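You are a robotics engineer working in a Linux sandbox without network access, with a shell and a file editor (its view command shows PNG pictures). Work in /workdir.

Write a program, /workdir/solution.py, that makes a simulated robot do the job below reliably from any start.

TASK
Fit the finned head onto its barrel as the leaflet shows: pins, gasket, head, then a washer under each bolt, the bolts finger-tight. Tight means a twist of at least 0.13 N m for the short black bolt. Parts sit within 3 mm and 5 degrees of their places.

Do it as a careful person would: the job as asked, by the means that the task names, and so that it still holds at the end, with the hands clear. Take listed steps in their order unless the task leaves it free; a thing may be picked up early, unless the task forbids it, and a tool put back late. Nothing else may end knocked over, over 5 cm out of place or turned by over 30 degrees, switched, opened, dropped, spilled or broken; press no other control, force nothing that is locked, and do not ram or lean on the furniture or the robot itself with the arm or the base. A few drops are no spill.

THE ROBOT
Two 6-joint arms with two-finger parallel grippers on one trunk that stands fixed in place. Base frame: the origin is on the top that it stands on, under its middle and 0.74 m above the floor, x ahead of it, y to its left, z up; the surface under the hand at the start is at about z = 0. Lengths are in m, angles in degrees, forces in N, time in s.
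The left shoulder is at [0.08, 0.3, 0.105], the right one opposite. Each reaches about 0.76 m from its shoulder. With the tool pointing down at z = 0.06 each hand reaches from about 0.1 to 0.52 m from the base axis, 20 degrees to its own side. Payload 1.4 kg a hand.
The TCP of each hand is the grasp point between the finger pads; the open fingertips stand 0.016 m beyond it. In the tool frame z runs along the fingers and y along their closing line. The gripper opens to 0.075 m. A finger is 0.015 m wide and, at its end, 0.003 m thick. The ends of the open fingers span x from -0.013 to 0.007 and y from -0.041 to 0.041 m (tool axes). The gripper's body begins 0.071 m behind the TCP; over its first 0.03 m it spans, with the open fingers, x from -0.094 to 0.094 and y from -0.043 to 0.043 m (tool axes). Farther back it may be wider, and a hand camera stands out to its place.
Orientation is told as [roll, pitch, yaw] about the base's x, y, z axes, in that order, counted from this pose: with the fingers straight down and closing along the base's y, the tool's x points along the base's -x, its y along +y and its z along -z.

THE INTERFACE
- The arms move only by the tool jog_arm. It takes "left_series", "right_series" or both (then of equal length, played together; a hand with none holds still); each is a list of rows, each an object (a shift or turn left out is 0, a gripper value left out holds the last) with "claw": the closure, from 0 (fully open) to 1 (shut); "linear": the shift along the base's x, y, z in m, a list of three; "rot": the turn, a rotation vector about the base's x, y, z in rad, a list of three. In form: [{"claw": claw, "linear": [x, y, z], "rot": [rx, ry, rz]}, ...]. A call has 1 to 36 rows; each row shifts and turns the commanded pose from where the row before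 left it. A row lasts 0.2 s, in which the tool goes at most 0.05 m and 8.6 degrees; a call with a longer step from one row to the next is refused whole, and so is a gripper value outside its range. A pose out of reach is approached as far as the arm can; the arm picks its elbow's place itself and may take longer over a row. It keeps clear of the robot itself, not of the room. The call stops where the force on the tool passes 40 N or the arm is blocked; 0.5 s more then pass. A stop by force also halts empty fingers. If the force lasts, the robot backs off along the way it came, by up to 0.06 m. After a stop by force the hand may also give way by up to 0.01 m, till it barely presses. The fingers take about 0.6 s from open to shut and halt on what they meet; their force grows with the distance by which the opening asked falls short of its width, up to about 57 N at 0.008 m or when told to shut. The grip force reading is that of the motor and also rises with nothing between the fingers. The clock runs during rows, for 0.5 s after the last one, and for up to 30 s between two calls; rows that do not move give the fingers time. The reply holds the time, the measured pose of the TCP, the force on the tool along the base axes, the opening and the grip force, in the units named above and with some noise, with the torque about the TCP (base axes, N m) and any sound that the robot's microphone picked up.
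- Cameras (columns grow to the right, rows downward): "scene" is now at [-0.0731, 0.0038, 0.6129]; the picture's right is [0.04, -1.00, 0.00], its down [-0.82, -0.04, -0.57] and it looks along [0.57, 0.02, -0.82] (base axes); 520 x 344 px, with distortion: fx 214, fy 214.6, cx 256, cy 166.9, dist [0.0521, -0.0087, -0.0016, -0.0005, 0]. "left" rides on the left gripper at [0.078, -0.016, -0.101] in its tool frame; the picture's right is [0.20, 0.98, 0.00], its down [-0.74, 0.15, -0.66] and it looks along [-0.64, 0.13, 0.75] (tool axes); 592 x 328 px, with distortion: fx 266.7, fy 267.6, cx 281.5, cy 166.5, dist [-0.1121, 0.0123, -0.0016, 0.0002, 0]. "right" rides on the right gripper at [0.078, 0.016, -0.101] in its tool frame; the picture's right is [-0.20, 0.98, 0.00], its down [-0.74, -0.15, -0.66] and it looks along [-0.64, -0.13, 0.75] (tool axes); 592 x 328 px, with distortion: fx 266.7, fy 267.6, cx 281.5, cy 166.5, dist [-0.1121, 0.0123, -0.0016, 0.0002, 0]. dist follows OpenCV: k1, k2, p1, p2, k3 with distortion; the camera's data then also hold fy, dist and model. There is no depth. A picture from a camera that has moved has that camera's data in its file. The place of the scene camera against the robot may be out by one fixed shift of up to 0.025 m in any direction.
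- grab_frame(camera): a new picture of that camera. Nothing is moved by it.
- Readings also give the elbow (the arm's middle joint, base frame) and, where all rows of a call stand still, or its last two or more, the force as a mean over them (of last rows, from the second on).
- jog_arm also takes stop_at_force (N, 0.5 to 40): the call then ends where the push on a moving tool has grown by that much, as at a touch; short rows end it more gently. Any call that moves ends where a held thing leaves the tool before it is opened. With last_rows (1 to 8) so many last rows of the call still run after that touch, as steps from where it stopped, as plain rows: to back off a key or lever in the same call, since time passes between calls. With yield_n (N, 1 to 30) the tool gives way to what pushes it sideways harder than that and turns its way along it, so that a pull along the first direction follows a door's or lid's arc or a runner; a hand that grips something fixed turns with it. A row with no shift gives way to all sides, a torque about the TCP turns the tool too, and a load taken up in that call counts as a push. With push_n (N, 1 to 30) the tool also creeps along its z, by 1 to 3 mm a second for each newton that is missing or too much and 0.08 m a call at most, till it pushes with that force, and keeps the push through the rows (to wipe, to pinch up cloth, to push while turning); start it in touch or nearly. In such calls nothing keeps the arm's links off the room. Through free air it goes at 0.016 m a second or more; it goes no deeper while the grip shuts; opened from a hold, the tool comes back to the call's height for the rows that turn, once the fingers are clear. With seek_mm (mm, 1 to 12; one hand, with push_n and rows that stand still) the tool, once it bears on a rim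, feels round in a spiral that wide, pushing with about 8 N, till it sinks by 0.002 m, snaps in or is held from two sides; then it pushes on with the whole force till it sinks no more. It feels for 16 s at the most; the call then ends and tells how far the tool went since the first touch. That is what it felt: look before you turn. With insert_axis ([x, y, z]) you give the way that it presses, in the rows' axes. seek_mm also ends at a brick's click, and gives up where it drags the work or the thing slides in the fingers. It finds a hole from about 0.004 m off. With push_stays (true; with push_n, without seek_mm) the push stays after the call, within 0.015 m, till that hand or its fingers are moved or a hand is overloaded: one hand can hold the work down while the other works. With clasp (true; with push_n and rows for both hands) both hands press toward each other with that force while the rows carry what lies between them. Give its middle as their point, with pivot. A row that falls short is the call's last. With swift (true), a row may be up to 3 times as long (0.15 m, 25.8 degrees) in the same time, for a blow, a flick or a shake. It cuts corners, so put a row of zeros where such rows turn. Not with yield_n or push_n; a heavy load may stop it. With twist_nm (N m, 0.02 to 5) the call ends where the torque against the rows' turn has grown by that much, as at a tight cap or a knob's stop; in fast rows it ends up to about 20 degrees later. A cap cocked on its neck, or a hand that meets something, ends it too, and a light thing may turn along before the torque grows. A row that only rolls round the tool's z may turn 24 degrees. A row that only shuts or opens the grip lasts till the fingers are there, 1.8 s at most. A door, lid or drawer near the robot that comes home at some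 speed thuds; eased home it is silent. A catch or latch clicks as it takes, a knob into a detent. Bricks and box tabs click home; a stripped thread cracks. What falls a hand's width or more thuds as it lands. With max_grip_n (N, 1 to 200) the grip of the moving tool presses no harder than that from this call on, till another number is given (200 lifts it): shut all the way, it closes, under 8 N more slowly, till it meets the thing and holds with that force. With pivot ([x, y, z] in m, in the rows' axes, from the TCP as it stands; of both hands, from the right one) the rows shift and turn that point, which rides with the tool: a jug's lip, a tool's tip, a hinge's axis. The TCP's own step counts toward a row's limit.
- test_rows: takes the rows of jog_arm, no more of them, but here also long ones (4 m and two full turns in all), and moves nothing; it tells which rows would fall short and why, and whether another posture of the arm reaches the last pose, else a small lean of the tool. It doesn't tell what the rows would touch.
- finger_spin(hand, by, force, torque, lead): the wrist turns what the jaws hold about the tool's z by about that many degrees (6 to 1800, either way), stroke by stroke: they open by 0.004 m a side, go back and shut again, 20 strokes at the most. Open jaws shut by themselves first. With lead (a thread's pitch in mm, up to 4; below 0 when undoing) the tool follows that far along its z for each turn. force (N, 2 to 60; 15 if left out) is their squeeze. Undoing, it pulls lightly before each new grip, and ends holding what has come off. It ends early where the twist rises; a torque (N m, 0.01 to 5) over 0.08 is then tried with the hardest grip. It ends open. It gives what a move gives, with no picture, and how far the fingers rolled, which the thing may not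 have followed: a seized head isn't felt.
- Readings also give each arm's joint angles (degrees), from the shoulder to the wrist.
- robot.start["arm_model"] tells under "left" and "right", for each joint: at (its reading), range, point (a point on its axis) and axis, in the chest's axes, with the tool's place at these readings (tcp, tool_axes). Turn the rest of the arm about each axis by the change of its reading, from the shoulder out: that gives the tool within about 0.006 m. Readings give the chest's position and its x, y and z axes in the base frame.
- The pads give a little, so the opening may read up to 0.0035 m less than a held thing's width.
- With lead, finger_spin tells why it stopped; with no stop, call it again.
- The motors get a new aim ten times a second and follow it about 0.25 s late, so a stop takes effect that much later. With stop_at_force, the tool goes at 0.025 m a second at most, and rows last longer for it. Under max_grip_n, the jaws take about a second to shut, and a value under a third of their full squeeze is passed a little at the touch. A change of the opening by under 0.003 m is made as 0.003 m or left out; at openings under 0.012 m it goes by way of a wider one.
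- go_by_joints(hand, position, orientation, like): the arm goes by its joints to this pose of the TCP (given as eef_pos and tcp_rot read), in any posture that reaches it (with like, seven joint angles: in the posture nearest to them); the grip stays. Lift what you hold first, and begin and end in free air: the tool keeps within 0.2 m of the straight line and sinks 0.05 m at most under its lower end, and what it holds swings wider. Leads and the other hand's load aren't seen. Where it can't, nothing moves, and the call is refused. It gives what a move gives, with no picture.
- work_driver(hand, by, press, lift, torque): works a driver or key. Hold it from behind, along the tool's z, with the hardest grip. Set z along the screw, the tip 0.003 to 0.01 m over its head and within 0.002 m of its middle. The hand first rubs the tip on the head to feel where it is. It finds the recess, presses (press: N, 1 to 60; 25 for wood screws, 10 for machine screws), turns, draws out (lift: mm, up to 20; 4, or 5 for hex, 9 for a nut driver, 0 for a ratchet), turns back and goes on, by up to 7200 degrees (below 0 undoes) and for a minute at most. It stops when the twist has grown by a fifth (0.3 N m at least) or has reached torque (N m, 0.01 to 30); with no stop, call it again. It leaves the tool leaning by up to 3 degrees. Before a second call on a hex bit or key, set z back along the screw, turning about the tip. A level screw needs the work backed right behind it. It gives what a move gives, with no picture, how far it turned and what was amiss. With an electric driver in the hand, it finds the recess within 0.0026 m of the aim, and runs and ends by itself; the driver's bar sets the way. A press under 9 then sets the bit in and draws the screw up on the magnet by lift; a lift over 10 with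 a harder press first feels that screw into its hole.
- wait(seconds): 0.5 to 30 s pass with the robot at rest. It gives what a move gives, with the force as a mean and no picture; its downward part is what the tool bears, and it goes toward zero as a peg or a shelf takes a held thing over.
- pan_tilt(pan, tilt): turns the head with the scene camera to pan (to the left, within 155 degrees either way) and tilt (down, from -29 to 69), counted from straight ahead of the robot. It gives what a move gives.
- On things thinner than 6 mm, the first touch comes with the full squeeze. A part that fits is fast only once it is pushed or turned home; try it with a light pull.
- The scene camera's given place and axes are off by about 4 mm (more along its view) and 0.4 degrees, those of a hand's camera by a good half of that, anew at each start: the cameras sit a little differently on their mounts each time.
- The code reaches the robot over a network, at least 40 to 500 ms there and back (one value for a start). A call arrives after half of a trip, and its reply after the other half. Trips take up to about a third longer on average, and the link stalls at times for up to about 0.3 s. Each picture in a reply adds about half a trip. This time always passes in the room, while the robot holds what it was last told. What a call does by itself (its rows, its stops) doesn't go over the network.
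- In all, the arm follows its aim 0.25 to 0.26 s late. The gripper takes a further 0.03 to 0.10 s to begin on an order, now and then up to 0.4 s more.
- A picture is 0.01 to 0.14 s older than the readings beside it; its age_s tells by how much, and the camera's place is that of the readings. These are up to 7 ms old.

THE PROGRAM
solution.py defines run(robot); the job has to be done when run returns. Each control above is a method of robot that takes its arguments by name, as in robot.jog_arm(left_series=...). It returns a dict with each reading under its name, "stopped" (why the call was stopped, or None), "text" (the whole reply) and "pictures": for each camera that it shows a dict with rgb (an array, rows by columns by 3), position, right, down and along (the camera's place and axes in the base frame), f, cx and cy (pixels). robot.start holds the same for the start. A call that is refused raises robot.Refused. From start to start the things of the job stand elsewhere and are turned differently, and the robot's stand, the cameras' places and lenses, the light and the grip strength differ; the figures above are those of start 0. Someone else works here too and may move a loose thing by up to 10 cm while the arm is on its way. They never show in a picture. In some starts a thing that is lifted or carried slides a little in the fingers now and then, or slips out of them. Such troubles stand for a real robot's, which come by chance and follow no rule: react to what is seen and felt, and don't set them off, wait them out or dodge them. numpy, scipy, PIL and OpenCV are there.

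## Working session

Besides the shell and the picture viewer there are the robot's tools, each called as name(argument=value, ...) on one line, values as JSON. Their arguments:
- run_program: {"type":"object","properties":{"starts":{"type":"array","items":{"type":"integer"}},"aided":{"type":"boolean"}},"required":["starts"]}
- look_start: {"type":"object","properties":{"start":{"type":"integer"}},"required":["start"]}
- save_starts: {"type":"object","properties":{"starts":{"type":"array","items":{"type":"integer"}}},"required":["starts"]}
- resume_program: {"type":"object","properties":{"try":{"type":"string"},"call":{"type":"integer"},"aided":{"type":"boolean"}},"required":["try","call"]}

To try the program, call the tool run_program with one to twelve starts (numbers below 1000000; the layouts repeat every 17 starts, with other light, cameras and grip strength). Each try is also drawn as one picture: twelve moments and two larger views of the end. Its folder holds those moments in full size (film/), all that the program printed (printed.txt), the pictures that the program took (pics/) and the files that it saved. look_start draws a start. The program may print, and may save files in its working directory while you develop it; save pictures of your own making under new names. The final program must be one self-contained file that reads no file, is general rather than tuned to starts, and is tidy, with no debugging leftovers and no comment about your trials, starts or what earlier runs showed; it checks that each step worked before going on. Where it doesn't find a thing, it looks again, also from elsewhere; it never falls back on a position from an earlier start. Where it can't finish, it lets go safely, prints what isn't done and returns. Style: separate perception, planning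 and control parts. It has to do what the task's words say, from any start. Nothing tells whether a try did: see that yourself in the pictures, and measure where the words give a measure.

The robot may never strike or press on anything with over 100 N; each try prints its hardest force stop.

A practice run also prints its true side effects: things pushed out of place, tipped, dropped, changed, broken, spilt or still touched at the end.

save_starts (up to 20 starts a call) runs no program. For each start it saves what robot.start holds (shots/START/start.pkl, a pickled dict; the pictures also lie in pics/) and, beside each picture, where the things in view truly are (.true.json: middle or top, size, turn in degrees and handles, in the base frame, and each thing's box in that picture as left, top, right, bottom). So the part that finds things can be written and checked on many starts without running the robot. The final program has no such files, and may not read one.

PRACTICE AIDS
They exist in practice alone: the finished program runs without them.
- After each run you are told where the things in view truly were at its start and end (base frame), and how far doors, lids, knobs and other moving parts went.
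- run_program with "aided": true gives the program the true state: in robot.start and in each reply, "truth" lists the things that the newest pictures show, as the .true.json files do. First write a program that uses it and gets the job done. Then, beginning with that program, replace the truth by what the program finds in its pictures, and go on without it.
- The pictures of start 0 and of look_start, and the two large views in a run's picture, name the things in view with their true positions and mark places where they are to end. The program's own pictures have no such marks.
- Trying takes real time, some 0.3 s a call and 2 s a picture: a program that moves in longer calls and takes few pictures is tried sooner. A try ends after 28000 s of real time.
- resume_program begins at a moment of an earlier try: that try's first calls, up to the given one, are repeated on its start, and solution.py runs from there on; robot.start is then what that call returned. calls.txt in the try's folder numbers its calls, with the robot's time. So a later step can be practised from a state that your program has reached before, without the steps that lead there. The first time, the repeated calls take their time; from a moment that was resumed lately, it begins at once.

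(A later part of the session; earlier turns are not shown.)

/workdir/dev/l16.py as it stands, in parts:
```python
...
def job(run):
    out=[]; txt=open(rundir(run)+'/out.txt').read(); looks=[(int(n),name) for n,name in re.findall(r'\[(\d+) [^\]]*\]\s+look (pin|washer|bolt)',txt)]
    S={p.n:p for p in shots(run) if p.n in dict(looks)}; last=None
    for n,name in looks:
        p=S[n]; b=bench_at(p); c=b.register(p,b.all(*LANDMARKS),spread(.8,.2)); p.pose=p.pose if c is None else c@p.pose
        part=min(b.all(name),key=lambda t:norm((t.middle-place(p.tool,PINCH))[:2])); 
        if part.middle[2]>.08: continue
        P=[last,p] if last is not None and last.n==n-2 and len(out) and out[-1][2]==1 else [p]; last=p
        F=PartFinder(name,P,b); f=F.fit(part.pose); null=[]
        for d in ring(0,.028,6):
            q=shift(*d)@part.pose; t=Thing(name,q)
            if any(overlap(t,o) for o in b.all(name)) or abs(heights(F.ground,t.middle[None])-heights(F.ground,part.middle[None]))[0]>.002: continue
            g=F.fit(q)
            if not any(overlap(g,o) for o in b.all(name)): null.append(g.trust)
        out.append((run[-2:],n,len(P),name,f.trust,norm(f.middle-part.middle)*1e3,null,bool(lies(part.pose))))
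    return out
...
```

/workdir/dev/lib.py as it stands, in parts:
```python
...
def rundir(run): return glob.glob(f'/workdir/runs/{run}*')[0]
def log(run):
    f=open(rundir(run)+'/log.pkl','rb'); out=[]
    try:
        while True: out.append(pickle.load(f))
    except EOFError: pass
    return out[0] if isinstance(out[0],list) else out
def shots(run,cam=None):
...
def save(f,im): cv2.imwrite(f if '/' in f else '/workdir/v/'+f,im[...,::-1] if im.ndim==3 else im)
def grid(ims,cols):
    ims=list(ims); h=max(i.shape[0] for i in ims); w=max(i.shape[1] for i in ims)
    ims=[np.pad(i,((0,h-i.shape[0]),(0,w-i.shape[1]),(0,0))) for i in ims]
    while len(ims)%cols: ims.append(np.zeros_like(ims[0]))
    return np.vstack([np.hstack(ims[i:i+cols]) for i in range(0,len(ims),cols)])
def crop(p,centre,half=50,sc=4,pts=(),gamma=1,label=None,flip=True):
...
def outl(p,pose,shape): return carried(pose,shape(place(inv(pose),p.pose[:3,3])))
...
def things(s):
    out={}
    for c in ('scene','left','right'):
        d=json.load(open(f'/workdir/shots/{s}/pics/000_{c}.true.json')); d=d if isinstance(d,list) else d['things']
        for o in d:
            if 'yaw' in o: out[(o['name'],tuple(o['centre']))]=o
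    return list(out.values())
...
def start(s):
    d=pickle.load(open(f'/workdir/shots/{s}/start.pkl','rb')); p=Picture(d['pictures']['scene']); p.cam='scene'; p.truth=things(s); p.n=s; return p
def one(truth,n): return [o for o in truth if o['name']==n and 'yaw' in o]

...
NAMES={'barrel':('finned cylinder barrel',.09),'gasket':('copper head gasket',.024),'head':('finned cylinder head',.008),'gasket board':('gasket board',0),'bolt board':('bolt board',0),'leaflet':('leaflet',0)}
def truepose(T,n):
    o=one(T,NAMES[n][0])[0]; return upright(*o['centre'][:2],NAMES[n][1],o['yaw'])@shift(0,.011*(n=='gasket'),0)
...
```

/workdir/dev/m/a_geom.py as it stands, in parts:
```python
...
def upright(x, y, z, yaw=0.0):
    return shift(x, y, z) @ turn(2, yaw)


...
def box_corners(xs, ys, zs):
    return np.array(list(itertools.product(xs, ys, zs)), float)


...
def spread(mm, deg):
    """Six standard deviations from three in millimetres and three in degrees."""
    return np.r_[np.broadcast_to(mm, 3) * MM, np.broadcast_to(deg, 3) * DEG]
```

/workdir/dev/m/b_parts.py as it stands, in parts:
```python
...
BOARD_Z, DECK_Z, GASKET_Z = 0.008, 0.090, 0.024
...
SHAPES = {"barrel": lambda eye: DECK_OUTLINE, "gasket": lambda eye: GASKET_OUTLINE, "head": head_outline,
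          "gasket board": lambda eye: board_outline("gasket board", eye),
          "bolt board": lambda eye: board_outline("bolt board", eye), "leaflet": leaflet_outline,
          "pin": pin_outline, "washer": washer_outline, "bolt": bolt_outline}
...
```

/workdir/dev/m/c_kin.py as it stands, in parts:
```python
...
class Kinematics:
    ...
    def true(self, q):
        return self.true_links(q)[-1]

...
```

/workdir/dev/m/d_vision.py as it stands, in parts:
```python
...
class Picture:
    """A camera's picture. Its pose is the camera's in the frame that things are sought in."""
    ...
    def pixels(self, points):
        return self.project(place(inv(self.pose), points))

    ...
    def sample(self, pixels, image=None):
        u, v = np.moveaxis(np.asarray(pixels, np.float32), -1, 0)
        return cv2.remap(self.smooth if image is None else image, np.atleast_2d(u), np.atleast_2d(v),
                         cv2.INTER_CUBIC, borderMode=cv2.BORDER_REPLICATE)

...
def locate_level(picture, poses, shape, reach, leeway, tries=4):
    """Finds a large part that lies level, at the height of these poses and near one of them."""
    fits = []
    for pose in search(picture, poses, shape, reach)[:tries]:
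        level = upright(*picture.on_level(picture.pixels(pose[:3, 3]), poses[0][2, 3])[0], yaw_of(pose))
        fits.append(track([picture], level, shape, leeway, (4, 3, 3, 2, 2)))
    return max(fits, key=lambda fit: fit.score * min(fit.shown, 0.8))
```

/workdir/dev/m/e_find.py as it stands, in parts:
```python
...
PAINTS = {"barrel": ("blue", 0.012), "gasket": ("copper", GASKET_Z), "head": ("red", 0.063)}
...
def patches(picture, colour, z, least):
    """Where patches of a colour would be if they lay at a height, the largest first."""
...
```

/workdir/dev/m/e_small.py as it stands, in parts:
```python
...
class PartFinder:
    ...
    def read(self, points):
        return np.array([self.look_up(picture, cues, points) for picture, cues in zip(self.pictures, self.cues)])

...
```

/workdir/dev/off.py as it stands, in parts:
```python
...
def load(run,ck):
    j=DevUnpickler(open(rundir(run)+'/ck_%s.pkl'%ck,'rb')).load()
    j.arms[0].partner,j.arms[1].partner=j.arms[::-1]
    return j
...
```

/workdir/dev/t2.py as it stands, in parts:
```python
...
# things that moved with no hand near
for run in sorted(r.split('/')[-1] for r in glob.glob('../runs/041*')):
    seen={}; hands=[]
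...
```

```bash
cd /workdir/dev; rm -f ../v/a.png; cat > t1.py <<'E'
from lib import *
import re
ims=[]
for run in sorted(r.split('/')[-1] for r in glob.glob('../runs/041*')):
    S=[p for p in shots(run,'scene') if p.n<60]; out=[]
    for p in S[:(9 if run[-2:]=='39' else 1)]:
        sp=patches(p,*PAINTS['barrel'],.05)[:3]; poses=[upright(x,y,DECK_Z,yaw) for x,y,_ in sp for yaw in np.arange(0,180,6)]
        fit=poses and locate_level(p,poses,SHAPES['barrel'],14,spread(20,(.4,.4,6)),8); out.append('%d:%.2f'%(len(sp),fit.score*fit.shown if fit else 0))
        if run[-2:]=='39': ims.append(crop(p,(.316,.07,.09),45,4,[outl(p,fit.pose,SHAPES['barrel'])[::2]] if fit else []))
    print(run[-2:],out)
    t=open(rundir(run)+'/out.txt').read(); 
    for blk in t.split('SPIN')[1:]:
        R=[(int(a),float(b),float(c),norm([float(x) for x in d.split()][:2])) for a,b,c,d in re.findall(r'stroke (\d+) w (\S+) Tz (\S+) \[([^\]]*)\]',blk)]
        if len(R)>3: print('    max before: Tz %.2f d %.1f |'%(max(r[2] for r in R[:-2]),max(r[3] for r in R[:-2])),' '.join('%d %.2f %.1f;'%(r[0],r[2],r[3]) for r in R[-2:]),'probe',len(re.findall('twist',blk)),'STOP'*('[stop]' in blk))
save('a.png',grid(ims,5))
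E
python3 t1.py
```

```text
35 ['1:0.96']
36 ['1:0.78']
    max before: Tz 0.08 d 2.6 | 1560 0.00 2.4; 1680 0.31 4.1; probe 1 
    max before: Tz 0.05 d 3.1 | 1560 0.05 1.4; 1680 0.25 1.2; probe 1 
    max before: Tz 0.09 d 3.4 | 1560 0.02 4.0; 1680 0.24 1.6; probe 1 
    max before: Tz 0.06 d 6.0 | 1560 0.01 5.6; 1680 0.36 4.1; probe 1 
37 ['1:0.97']
38 ['2:0.90']
39 ['0:0.00', '0:0.00', '0:0.00', '0:0.00', '0:0.00', '0:0.00', '0:0.00', '0:0.00', '0:0.00']
    max before: Tz 0.07 d 3.6 | 1560 0.05 3.4; 1680 0.13 9.6; probe 0 STOP
    max before: Tz 0.07 d 2.6 | 1560 0.04 2.1; 1680 0.29 1.1; probe 1 
    max before: Tz 0.06 d 2.5 | 1680 0.06 3.8; 1800 0.07 0.4; probe 4 
    max before: Tz 0.11 d 2.7 | 1560 0.06 2.0; 1680 0.21 4.0; probe 5 
40 ['1:0.81']
41 ['1:0.89']
42 ['1:0.95']
    max before: Tz 0.09 d 2.5 | 1560 0.04 1.5; 1680 0.26 1.4; probe 1 
    max before: Tz 0.07 d 3.4 | 1680 0.09 2.2; 1800 0.07 1.9; probe 4 
    max before: Tz 0.08 d 1.6 | 1560 0.05 0.9; 1680 0.21 1.5; probe 6 
    max before: Tz 0.08 d 2.4 | 1560 0.05 1.8; 1680 0.15 2.7; probe 0 STOP
43 ['1:0.91']
44 ['1:0.83']
46 ['1:0.73']
47 ['1:0.93']
    max before: Tz 0.07 d 2.8 | 1440 0.05 0.9; 1560 0.04 1.0; probe 0 STOP
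    max before: Tz 0.08 d 2.6 | 1680 0.09 0.5; 1800 0.11 0.7; probe 4 
    max before: Tz 0.10 d 1.7 | 1680 0.15 1.0; 1800 0.17 5.0; probe 5 
    max before: Tz 0.08 d 1.6 | 1560 0.06 0.5; 1680 0.19 0.1; probe 6 
```

View /workdir/v/a.png

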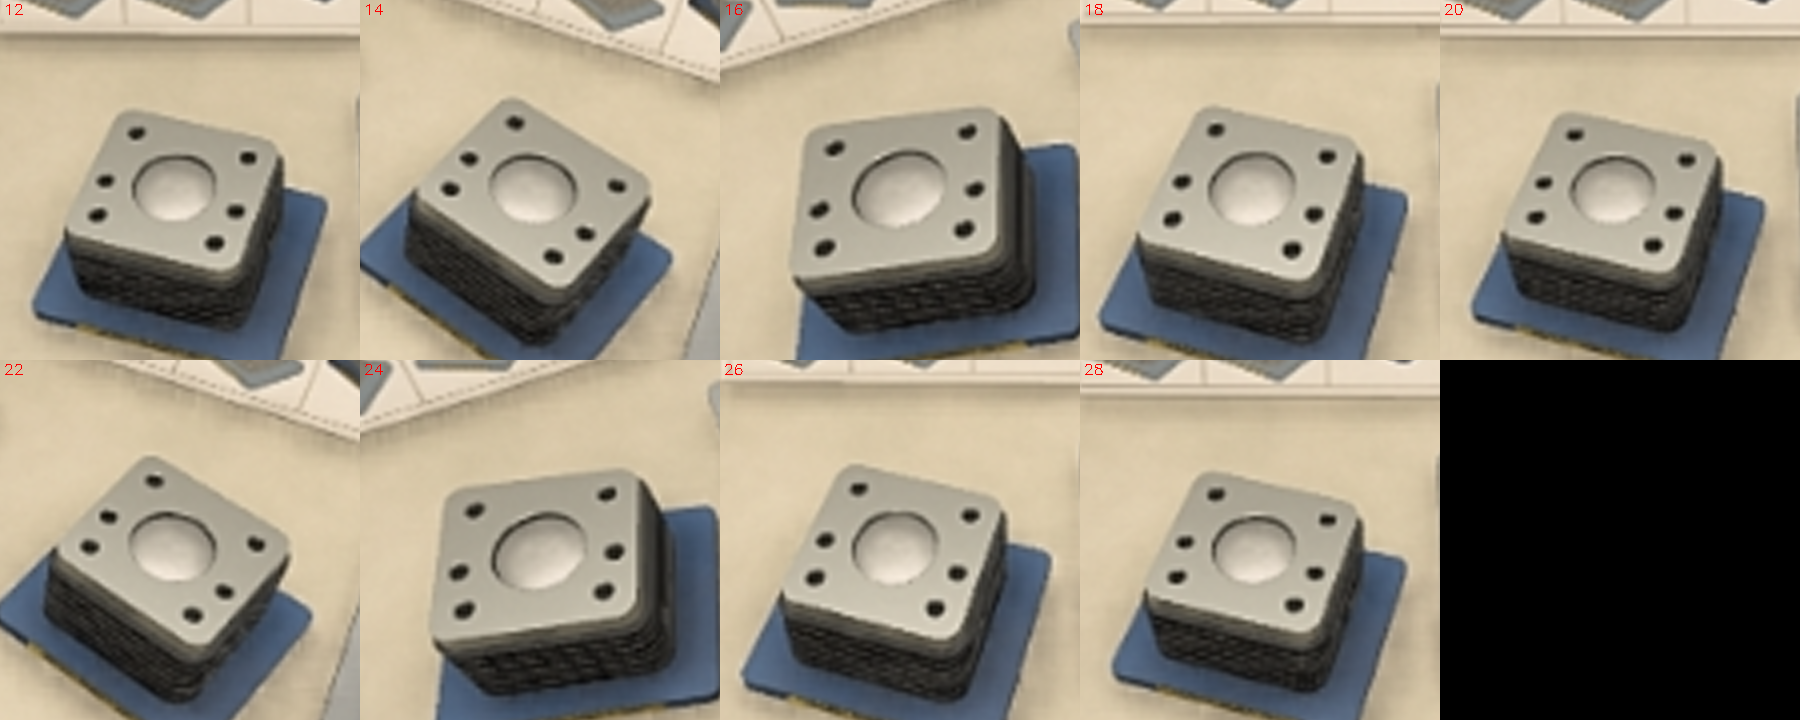

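```bash
cd /workdir/dev; cat > t1.py <<'E'
from lib import *
import os
def first_scene(run):
    f=open(rundir(run)+'/log.pkl','rb')
    try:
        while True:
            l=pickle.load(f)
            if isinstance(l,list): return None
            if l[0]=='grab_frame' and l[1]['camera']=='scene':
                p=Picture(l[2]['pictures']['scene']); p.cam='scene'; return p
    except EOFError: return None
P={s:start(s) for s in range(17)}
for r in sorted(os.listdir('../runs')):
    if r[:3] in ('023','025','041') and os.path.exists('../runs/%s/log.pkl'%r):
        p=first_scene(r); s=int(r.split('start')[1])
        if p is not None: P[s]=p; p.truth=things(s%17)
pickle.dump({s:vars(p) for s,p in P.items()},open('scenes.pkl','wb'))
rows=[]
for s,p in P.items():
    L=np.log(p.smooth+8); med=np.median((L-L.mean(2,keepdims=True)).reshape(-1,3),0); row=[s,med[0]-med[2],med[1]-med[2]]
    for name,z,rad in (('barrel',.012,.1),('gasket',.024,.06),('head',.063,.03)):
        if not one(p.truth,NAMES[name][0]): row+=[np.nan]*2; continue
        c=truepose(p.truth,name)[:3,3]*(1,1,0)+z*Z; pts=c+box_corners(np.arange(-rad,rad,.002),np.arange(-rad,rad,.002),[0]); C=np.log(p.sample(p.pixels(pts))[0].clip(0)+8)
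        key={'barrel':C[:,2]-C[:,0],'gasket':C[:,0]-C[:,2],'head':C[:,0]-C[:,1]}[name]; k=np.argsort(-key)[int(len(key)*{'barrel':.05,'gasket':.15,'head':.03}[name])]; m=np.median(C[np.abs(key-key[k])<.02],0)
        row+=[m[0]-m[2],m[1]-m[2]]
    rows.append(row)
R=np.array(rows); print(len(R)); print('cols: med rb gb | barrel | gasket | head'); print(np.nanmin(R,0)[1:],np.nanmax(R,0)[1:],sep='\n')
D=R[:,3:]-np.tile(R[:,1:3],3); print('relative',np.nanmin(D,0),np.nanmax(D,0),sep='\n'); print('sd',np.nanstd(R[:,3:],0),np.nanstd(D,0)); print(R[np.argsort(R[:,1])][[0,1,2,-3,-2,-1]])
E
python3 t1.py
```

```text
44
cols: med rb gb | barrel | gasket | head
[-0.03  0.01 -0.61 -0.34  0.86  0.39  0.61 -0.02]
[ 0.22  0.15 -0.32 -0.17  1.13  0.55  1.01  0.15]
relative
[-0.6  -0.35  0.87  0.37  0.59 -0.03]
[-0.5  -0.3   0.95  0.42  0.96  0.02]
sd [0.06 0.03 0.06 0.03 0.08 0.03] [0.02 0.01 0.02 0.01 0.07 0.01]
[[38.   -0.03  0.04 -0.61 -0.31  0.86  0.42  0.78  0.02]
 [ 5.   -0.01  0.02 -0.57 -0.32  0.93  0.44  0.94  0.04]
 [29.   -0.01  0.02 -0.56 -0.31  0.88  0.41  0.74  0.02]
 [39.    0.2   0.14 -0.37 -0.2   1.13  0.55  0.99  0.15]
 [36.    0.21  0.12 -0.37 -0.21  1.12  0.53  0.91  0.12]
 [40.    0.22  0.15 -0.32 -0.17  1.12  0.54  0.9   0.15]]
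```

```bash
cd /workdir; python3 -c "
import json;d=json.load(open('shots/9/pics/000_scene.true.json'));d=d if isinstance(d,list) else d['things']
for o in d: print({k:v for k,v in o.items() if k!='box'})" | cut -c1-220 | head -30; ls runs/041_start36; cat runs/041_start36/printed.txt | tail -5 | cut -c1-600; cd dev; cat m/e_calib.py
```

```text
{'name': 'finned cylinder barrel', 'centre': [0.289, 0.075, 0.045], 'size': [0.17, 0.144, 0.09], 'yaw': 112.0, 'tilt': 0, 'foot_top_z': [0.0, 0.09]}
{'name': 'locating pin', 'centre': [0.347, 0.345, 0.02], 'size': [0.01, 0.01, 0.024], 'yaw': 155.0, 'tilt': 0, 'foot_top_z': [0.008, 0.032]}
{'name': 'copper head gasket', 'centre': [0.26, 0.382, 0.023], 'size': [0.112, 0.126, 0.002], 'yaw': -89.0, 'tilt': 0, 'foot_top_z': [0.022, 0.024]}
{'name': 'finned cylinder head', 'centre': [0.248, -0.136, 0.036], 'size': [0.112, 0.104, 0.055], 'yaw': -90.0, 'tilt': 0, 'foot_top_z': [0.008, 0.063]}
{'name': 'thick washer', 'centre': [0.213, -0.247, 0.018], 'size': [0.023, 0.023, 0.004], 'yaw': -90.0, 'tilt': 0, 'foot_top_z': [0.016, 0.02]}
{'name': 'thick washer', 'centre': [0.213, -0.297, 0.018], 'size': [0.023, 0.023, 0.004], 'yaw': -90.0, 'tilt': 0, 'foot_top_z': [0.016, 0.02]}
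{'name': 'thick washer', 'centre': [0.273, -0.247, 0.018], 'size': [0.023, 0.023, 0.004], 'yaw': -90.0, 'tilt': 0, 'foot_top_z': [0.016, 0.02]}
{'name': 'thick washer', 'centre': [0.273, -0.297, 0.018], 'size': [0.023, 0.023, 0.004], 'yaw': -90.0, 'tilt': 0, 'foot_top_z': [0.016, 0.02]}
{'name': 'short black bolt', 'centre': [0.343, -0.116, 0.037], 'size': [0.021, 0.021, 0.058], 'yaw': -90.0, 'tilt': 0, 'foot_top_z': [0.008, 0.066]}
{'name': 'short black bolt', 'centre': [0.34, -0.34, 0.008], 'size': [0.021, 0.021, 0.058], 'yaw': -117.0, 'tilt': 83, 'foot_top_z': [-0.01, 0.027]}
{'name': 'short black bolt', 'centre': [0.343, -0.216, 0.037], 'size': [0.021, 0.021, 0.058], 'yaw': -90.0, 'tilt': 0, 'foot_top_z': [0.008, 0.066]}
{'name': 'short black bolt', 'centre': [0.322, -0.297, 0.016], 'size': [0.021, 0.021, 0.058], 'yaw': -141.0, 'tilt': 83, 'foot_top_z': [-0.001, 0.034]}
{'name': 'gasket board', 'centre': [0.259, 0.347, 0.011], 'size': [0.21, 0.21, 0.022], 'yaw': -89.0, 'tilt': 0, 'foot_top_z': [0.0, 0.022]}
{'name': 'bolt board', 'centre': [0.268, -0.191, 0.019], 'size': [0.27, 0.21, 0.038], 'yaw': -90.0, 'tilt': 0, 'foot_top_z': [0.0, 0.038]}
{'name': 'leaflet', 'centre': [0.511, 0.012, 0.133], 'size': [0.42, 0.193, 0.265], 'yaw': -87.0, 'tilt': 0, 'foot_top_z': [0.0, 0.265]}
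{'name': 'white wiping cloth', 'centre': [0.204, -0.623, 0.018], 'corners': [[0.153, -0.537, 0.01], [0.174, -0.715, 0.016], [0.267, -0.704, 0.007], [0.24, -0.493, 0.001]], 'top_z': 0.055, 'own_corners': [[0.245, -0.707, 
calls.txt
ck_s0.pkl
ck_s1.pkl
ck_s10.pkl
ck_s11.pkl
ck_s12.pkl
ck_s13.pkl
ck_s14.pkl
ck_s15.pkl
ck_s16.pkl
ck_s2.pkl
ck_s3.pkl
ck_s4.pkl
ck_s5.pkl
ck_s6.pkl
ck_s7.pkl
ck_s8.pkl
ck_s9.pkl
film
film.png
log.pkl
out.txt
pics
printed.txt
solution.py


# ---------------------------------------------------------------- perception: calibration

CORNERS = box_corners((-0.05, 0.05), (-0.05, 0.05), [0])


class Calibration:
    """Fits the flaws of both arms and the places of large, level things to all sightings at once."""
    FREE = [0, 1, 2, 5]

    def __init__(self, arms):
        self.arms = arms
        self.sightings, self.landmarks, self.mount_fits = [], [], []
        self.covariance = np.diag(np.tile(FLAW_SPREAD, len(arms)) ** 2)

    def see_fingers(self, kin, picture, width):
        """Finds how the camera sits on the hand from the outline of its fingers."""
        pose, hidden = picture.pose, picture.hidden
        picture.pose, picture.hidden = np.eye(4), np.zeros_like(hidden)
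        outline = finger_outline(width)
        fit = track([picture], inv(kin.mount), lambda eye: outline, spread(3, 0.12), (12, 10, 8, 6, 4, 3, 2, 2),
                    inv(kin.nominal_mount))
        picture.pose, picture.hidden = pose, hidden
        if fit.score > 0.6:
            self.mount_fits.append((kin, untwist(inv(fit.pose @ kin.nominal_mount))))
            self.adjust()
        return fit.score > 0.6

    def count(self, kin=None, thing=None):
        return sum(kin in (None, s[0]) and thing in (None, s[2]) for s in self.sightings)

    def add(self, picture, thing, fit):
        """Takes in a sighting. One that doesn't agree with the earlier ones means that the thing has been moved."""
        noise = inv(fit.information + np.eye(6)) * 0.5 + np.diag(spread(0.35, 0.08) ** 2)
        sighting = [picture.kin, picture.q, thing, inv(picture.pose) @ fit.pose, np.linalg.cholesky(inv(noise)).T]
        if thing in self.landmarks:
            rows, misses = self.equations(*sighting)
            surprise = misses @ np.linalg.solve(rows @ self.covariance @ rows.T + np.eye(6), misses)
            if surprise > 80 and np.abs(place(fit.pose, CORNERS) - place(thing.pose, CORNERS)).max() > 0.006:
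                self.forget(thing)
                thing.pose = thing.first_pose = upright(*fit.pose[:2, 3], thing.pose[2, 3], yaw_of(fit.pose))
        self.sightings.append(sighting)
        self.adjust()
        picture.pose = picture.kin.true(picture.q) @ picture.kin.mount

    def forget(self, thing):
        """Leaves the sightings of a thing that has moved to a copy of it."""
        old = copy.copy(thing)
        self.landmarks = [old if t is thing else t for t in self.landmarks]
        for sighting in self.sightings:
            sighting[2] = old if sighting[2] is thing else sighting[2]

    def turn_round(self, thing):
        half = turn(2, 180)
        thing.pose, thing.first_pose = thing.pose @ half, thing.first_pose @ half
        thing.front_evidence *= -1
        for sighting in self.sightings:
            if sighting[2] is thing:
                sighting[3:] = sighting[3] @ half, sighting[4] @ adjoint(half)
        self.adjust(1)

    def columns(self, kin):
        first = self.arms.index(kin) * len(FLAWS)
        return slice(first, first + len(FLAWS))

    @staticmethod
    def sensitivity(kin, q, pose):
        """The camera's pose, and how each flaw moves what it sees of a thing, in that thing's frame."""
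        frames = kin.true_links(q)
        frames[-1] = frames[-1] @ kin.mount
        local = inv(pose)
        adjoints = np.array([adjoint(local @ f) for f in frames])
        return frames[-1], -adjoints[FLAW_LINK, :, FLAW_AXIS].T

    def equations(self, kin, q, thing, seen, whiten):
        flaw_count = len(self.arms) * len(FLAWS)
        rows = np.zeros((6, flaw_count + 4 * len(self.landmarks)))
        camera, rows[:, self.columns(kin)] = self.sensitivity(kin, q, thing.pose)
        rows[self.FREE, flaw_count + 4 * self.landmarks.index(thing) + np.arange(4)] = 1
        return whiten @ rows, whiten @ untwist(inv(camera @ seen) @ thing.pose)

    def adjust(self, rounds=2):
        landmarks = self.landmarks = list(dict.fromkeys(s[2] for s in self.sightings))
        flaw_count = len(self.arms) * len(FLAWS)
        for _ in range(rounds):
            leeway = np.concatenate([FLAW_SPREAD] * len(self.arms) + [m.leeway for m in landmarks])
            drift = np.concatenate([kin.flaws - FLAW_MEAN for kin in self.arms]
                                   + [untwist(inv(m.first_pose) @ m.pose)[self.FREE] for m in landmarks])
            normal, slope = np.diag(leeway ** -2), drift * leeway ** -2
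            for kin in self.arms:
                fits = [v for k, v in self.mount_fits if k is kin]
                if fits:
                    index = np.arange(len(leeway))[self.columns(kin)][FLAW_LINK == 6]
                    firmness = spread(0.25, 0.1) ** -2
                    normal[index, index] += firmness
                    slope[index] += firmness * (kin.flaws[FLAW_LINK == 6] - np.median(fits, 0))
            for sighting in self.sightings:
                rows, misses = self.equations(*sighting)
                weight = 1 / np.sqrt(1 + misses @ misses / 16)
                normal += weight * rows.T @ rows
                slope += weight * rows.T @ misses
            self.covariance = inv(normal)
            step = -self.covariance @ slope
            for kin in self.arms:
                kin.set_flaws(kin.flaws + step[self.columns(kin)])
            for landmark, (x, y, z, yaw) in zip(landmarks, step[flaw_count:].reshape(-1, 4)):
                landmark.pose = landmark.pose @ upright(x, y, z, yaw / DEG)

    def gain(self, kin, q, landmark):
        """How much a look at a landmark from these joints would teach."""
        rows = self.sensitivity(kin, q, landmark.pose)[1] / spread(0.6, 0.2)[:, None]
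        columns = self.columns(kin)
        known = [self.sensitivity(kin, s[1], s[2].pose)[1] for s in self.sightings if s[0] is kin and s[2] is landmark]
        if known:
            rows[self.FREE] -= (np.mean(known, 0) / spread(0.6, 0.2)[:, None])[self.FREE]
        return np.linalg.slogdet(np.eye(6) + rows @ self.covariance[columns, columns] @ rows.T)[1]
```

```bash
cd /workdir/dev; wc -l m/*.py harness.py; cat m/g_arm.py
```

```text
   115 m/a_geom.py
   228 m/b_parts.py
   125 m/c_kin.py
   254 m/d_vision.py
   117 m/e_calib.py
    79 m/e_find.py
    64 m/e_held.py
   199 m/e_small.py
   180 m/f_grip.py
   166 m/f_plan.py
   235 m/g_arm.py
   301 m/h_work.py
   464 m/i_job.py
    97 harness.py
  2624 total


# ---------------------------------------------------------------- control: one arm

OPEN_WIDTH = 0.075
# By how many degrees a joint trails its aim: at no load, and for each N m of load.
FRICTION, FRICTION_PER_LOAD = np.array([0.33, 0.34, 0.3, 0.55, 0.53, 0.58]), np.array([0, 0.11, 0.1, 0.28, 0.5, 0])
DROOP = np.array([0, 0.15, 0.2, 0.07, 0, 0])
GIVE = np.array([0.72, 0.7, 0.76, 3.5, 6.0, 4.0])     # degrees for each N m
WEIGHTS = {"pin": 0.15, "gasket": 1.0, "head": 5.5, "washer": 0.1, "bolt": 0.35}
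KICK_GAIN = np.array([0.6, 0.6, 0.63, 0.7, 0.62, 0.45])


class Arm:
    """Moves one arm, whose soft joints stick and lag, and takes its camera's pictures."""

    def __init__(self, robot, side):
        self.robot, self.side = robot, side
        self.kin = Kinematics(side)
        self.reading, self.play = None, np.zeros(6)
        self.note(robot.start)
        self.aim, self.aim_known = self.reading.copy(), False
        self.extra_kick = np.zeros((2, 6))
        self.fix, self.lens = np.eye(4), None
        self.part, self.partner, self.is_shut = None, None, False

    def note(self, reply):
        """Takes in a reply's readings; the rounded joint angles are sharpened by the hand's pose."""
        def value(name):
            return np.array(reply[f"{self.side}_{name}"], float)

        q = np.delete(value("joint angles"), 2)
        read = frame(Rotation.from_euler("xyz", value("tcp_rot"), degrees=True).as_matrix(), value("eef_pos"))
        weight = 1 / spread(0.05, 0.04)
        rows = np.vstack([self.kin.slopes(q) * weight[:, None], np.eye(6) / 0.04])
        misses = gap(self.kin.nominal(q), read @ FINGERS_DOWN) * weight
        q = q + np.linalg.lstsq(rows, np.r_[misses, np.zeros(6)], rcond=None)[0]
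        if self.reading is not None:
            self.play = np.clip(self.play - (q - self.reading), -BACKLASH, BACKLASH)
        self.reading, self.reply = q, reply
        self.width, self.force, self.torque = float(value("gripper_width")), value("wrist_force"), value("wrist_torque")
        return reply

    @property
    def q(self):
        return self.reading + self.play

    @property
    def pose(self):
        """The hand's pose, with what the last picture has shown to be amiss in this posture."""
        return self.fix @ self.kin.true(self.q)

    def solve(self, pose, margin=0.5):
        q = self.kin.solve(inv(self.fix) @ pose, margin)
        if q is None:
            raise Trouble("a pose is out of the arm's reach")
        return q

    def hulls(self):
        return [place(self.pose, hull) for hull in hand_hulls(self.width)]

    def picture(self, data=None):
        picture = Picture(data or self.robot.grab_frame(camera=self.side)["pictures"][self.side])
        picture.pose, picture.kin, picture.q = self.pose @ self.kin.mount, self.kin, self.q
        picture.hidden = picture.cover(self.hulls())
        self.lens = picture
        return picture

    # -- the joints' aim

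    def load(self, q):
        """The torques from the weight of the part in hand, whose pose counts from the hand's."""
        if self.part is None:
            return np.zeros(6)
        frames = self.kin.links(q)
        return WEIGHTS[self.part.name] * self.kin.levers(frames, place(frames[-1] @ self.part.pose, 0.018 * Z))

    def band(self, q):
        """How far each joint's aim must lead it before it moves."""
        return FRICTION + FRICTION_PER_LOAD * np.abs(self.kin.torques(q) + self.load(q))

    def holding(self, q):
        """The aim at which the joints rest at q with nothing to spare on either side."""
        return q - DROOP - GIVE * self.load(q) + (self.extra_kick[0] - self.extra_kick[1]) / 2

    def dragging(self, q, step):
        return self.holding(q) + self.band(q) * np.clip(step / 0.3, -1, 1)

    def lose_aims(self):
        """Notes that a stop has set the aims of both arms to where they stood."""
        for arm in (self, self.partner):
            arm.aim, arm.aim_known = arm.holding(arm.reading), False

    def regain_aim(self):
        """Sets the aim afresh after a call that has changed it in a way of its own."""
        if not self.aim_known:
            self.extra_kick[:] = 0
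            self.aim = np.clip(self.holding(self.reading), LOWER + 1, UPPER - 1)
            pose = self.kin.nominal(self.aim)
            angles = Rotation.from_matrix((pose @ FINGERS_DOWN)[:3, :3]).as_euler("xyz", degrees=True)
            self.note(self.robot.go_by_joints(hand=self.side, position=list(pose[:3, 3]), orientation=list(angles),
                                              like=list(np.insert(self.aim, 2, 0))))
            self.aim_known = True

    def rows_to(self, start, goal, speed):
        """Rows that carry the joints' aim evenly from start to goal."""
        count = 1
        while True:
            poses = [self.kin.nominal(start + (goal - start) * i / count) for i in range(count + 1)]
            steps = np.array([gap(a, b) for a, b in zip(poses, poses[1:])])
            excess = max(norm(steps[:, :3], axis=1).max() / 0.045, norm(steps[:, 3:], axis=1).max() / 0.14) / speed
            if excess <= 1:
                return [{"linear": list(s[:3]), "rot": list(s[3:])} for s in steps]
            count = max(count + 1, int(count * excess))

    def run(self, way, speed=1.0, width=None, **options):
        """Leads the joints' aim through waypoints; tells whether the arm was stopped on the way."""
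        way = [np.clip(q, LOWER + 0.3, UPPER - 0.3) for q in way]
        speeds = np.broadcast_to(speed, len(way))
        rows = [row for a, b, v in zip([self.aim] + way, way, speeds) for row in self.rows_to(a, b, v)]
        if width is not None:
            self.is_shut = width == 0
            rows[0]["claw"] = float(np.clip(1 - width / OPEN_WIDTH, 0, 1))
        self.aim = way[-1]
        for first in range(0, len(rows), 36):
            reply = self.note(self.robot.jog_arm(**{f"{self.side}_series": rows[first:first + 36]}, **options))
            if reply["stopped"] or "short by" in reply["text"]:
                self.lose_aims()
                return True
        return False

    # -- moves

    def travel(self, way, speed=0.8, width=None):
        """Goes through free air by joint waypoints."""
        self.regain_aim()
        self.extra_kick *= 0.5
        self.fix = np.eye(4)
        goal = way[-1]
        step = goal - ([self.reading] + way)[-2]
        slowing = goal - step * min(1, 3 / max(np.abs(step).max(), 1e-6))
        aims = [self.holding(q) for corner in way[:-1] for q in (corner, corner)]
        aims += [self.dragging(slowing, step)] + [self.dragging(goal, step)] * 4 + [self.holding(goal)]
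        if self.run(aims, [speed] * (len(aims) - 5) + [0.2, 1, 1, 1, 1], width):
            raise Trouble("the arm was stopped on its way")

    def slide(self, goal, speed=0.2, **options):
        """Moves the hand straight to a pose."""
        self.regain_aim()
        start = self.pose
        step = gap(start, goal)
        way = [self.solve(shift(*step[:3] * share) @ turned_about(start, start[:3, 3], step[3:] * share))
               for share in (0.25, 0.5, 0.75, 1)]
        steps = np.diff([self.q] + way, axis=0) * len(way)
        aims = [self.dragging(q, step) for q, step in zip(way, steps)]
        aims = [self.dragging(self.reading, steps[0])] + aims + [aims[-1]] * 2 + [self.holding(way[-1])]
        if self.run(aims, [1] + [speed] * len(way) + [1] * 3, **options):
            raise Trouble("the arm was stopped in a straight move")

    def rise(self, height):
        """Moves the hand straight up or down; at the edge of its reach, by the shoulder alone."""
        goal = shift(0, 0, height) @ self.pose
        if self.kin.solve(inv(self.fix) @ goal, 1) is None:
            self.lower(-height, 0.2)
        else:
            self.slide(goal)

    def nudge(self, step):
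        """Kicks the joints on by small angles, and learns how hard each has to be kicked."""
        start, sign, side = self.reading, np.sign(step), (step < 0).astype(int)
        beyond = np.minimum(np.abs(step) / KICK_GAIN, np.abs(step) + 0.4) + self.extra_kick.mean(0)
        rest = self.holding(start + step)
        kick = self.holding(start) + sign * (1.1 * self.band(start) + beyond)
        rest[0] += sign[0] * 0.8 * FRICTION[0]
        if self.run([kick, kick, rest, rest]):
            raise Trouble("the arm was stopped in a small move")
        short = (step - (self.reading - start)) * sign
        stuck = (short > 0.75 * np.abs(step)) & (step != 0)
        lesson = np.clip(short, -0.8, 0.8) + 0.08 * stuck
        self.extra_kick[side, range(6)] += lesson
        self.extra_kick[1 - side, range(6)] -= np.where(np.abs(lesson) > 0.35, 0.5 * lesson, 0)

    def settle(self, goal, at=PINCH, slack=0.5, height_slack=1.5, twist_slack=2.0, rounds=10):
        """Brings a point on the hand within so many millimetres of where a pose would have it."""
        for _ in range(rounds):
            miss = np.r_[place(goal, at) - place(self.pose, at), gap(self.pose, goal)[3:]] / spread(1, 1)
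            if norm(miss[:2]) < slack and abs(miss[2]) < height_slack and abs(miss[5]) < twist_slack:
                return True
            slopes = self.kin.slopes(self.q, at) / spread(1, 1)[:, None]
            self.nudge(self.cheapest_step(slopes, miss, np.array([slack, slack, height_slack, 1.2, 1.2, twist_slack])))
        return False

    @staticmethod
    def cheapest_step(slopes, miss, slack):
        """The joint step that best cancels a miss, counting how unsurely each joint obeys."""
        scatter = np.array([0.13, 0.16, 0.25, 0.14, 0.09, 0.1])
        slopes, miss = slopes / slack[:, None], miss / slack
        best = np.inf, None
        for used in map(np.array, itertools.product((False, True), repeat=6)):
            if used.any():
                step = np.zeros(6)
                step[used] = np.linalg.lstsq(slopes[:, used], miss, rcond=None)[0]
                unsure = scatter * used * np.clip(0.4 + 2 * np.abs(step), 0, 1.2)
                cost = norm(slopes @ step - miss) ** 2 + norm(slopes * unsure) ** 2
                best = min(best, (cost, step), key=lambda b: b[0])
        return best[1]

    def lower(self, depth, speed=0.06):
        """Lowers the hand by its shoulder alone, so that it keeps its course; it gives way softly."""
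        self.regain_aim()
        step = np.array([0, -depth / self.kin.slopes(self.q, PINCH)[2, 1], 0, 0, 0, 0])
        aim = self.dragging(self.reading + step, step)
        return self.run([self.dragging(self.reading, step), aim, aim, aim], [1, speed, 1, 1])

    def feel_for_hole(self):
        """Presses lightly down and feels round till the part in hand sinks."""
        self.note(self.robot.jog_arm(**{f"{self.side}_series": [{}] * 4}, push_n=4, seek_mm=3, insert_axis=[0, 0, -1]))
        self.lose_aims()

    def rest(self):
        """Stops pressing on whatever the hand touches."""
        self.regain_aim()
        self.run([self.holding(self.reading)] * 2)

    def grip(self, width, force=200):
        self.run([self.aim] * 4, width=width, max_grip_n=force)
        return self.width

    def sweep(self, way, width, force=200):
        """Opens or shuts the fingers, and then leads the joints briskly along a curved way."""
        self.regain_aim()
        steps = np.gradient(np.array(way), axis=0)
        aims = [self.dragging(q, step) for q, step in zip(way, steps)]
        if self.run([self.aim] + aims + [aims[-1], self.holding(way[-1])], 2.2, width, max_grip_n=force, swift=True):
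            raise Trouble("the arm was stopped in a turn")
```

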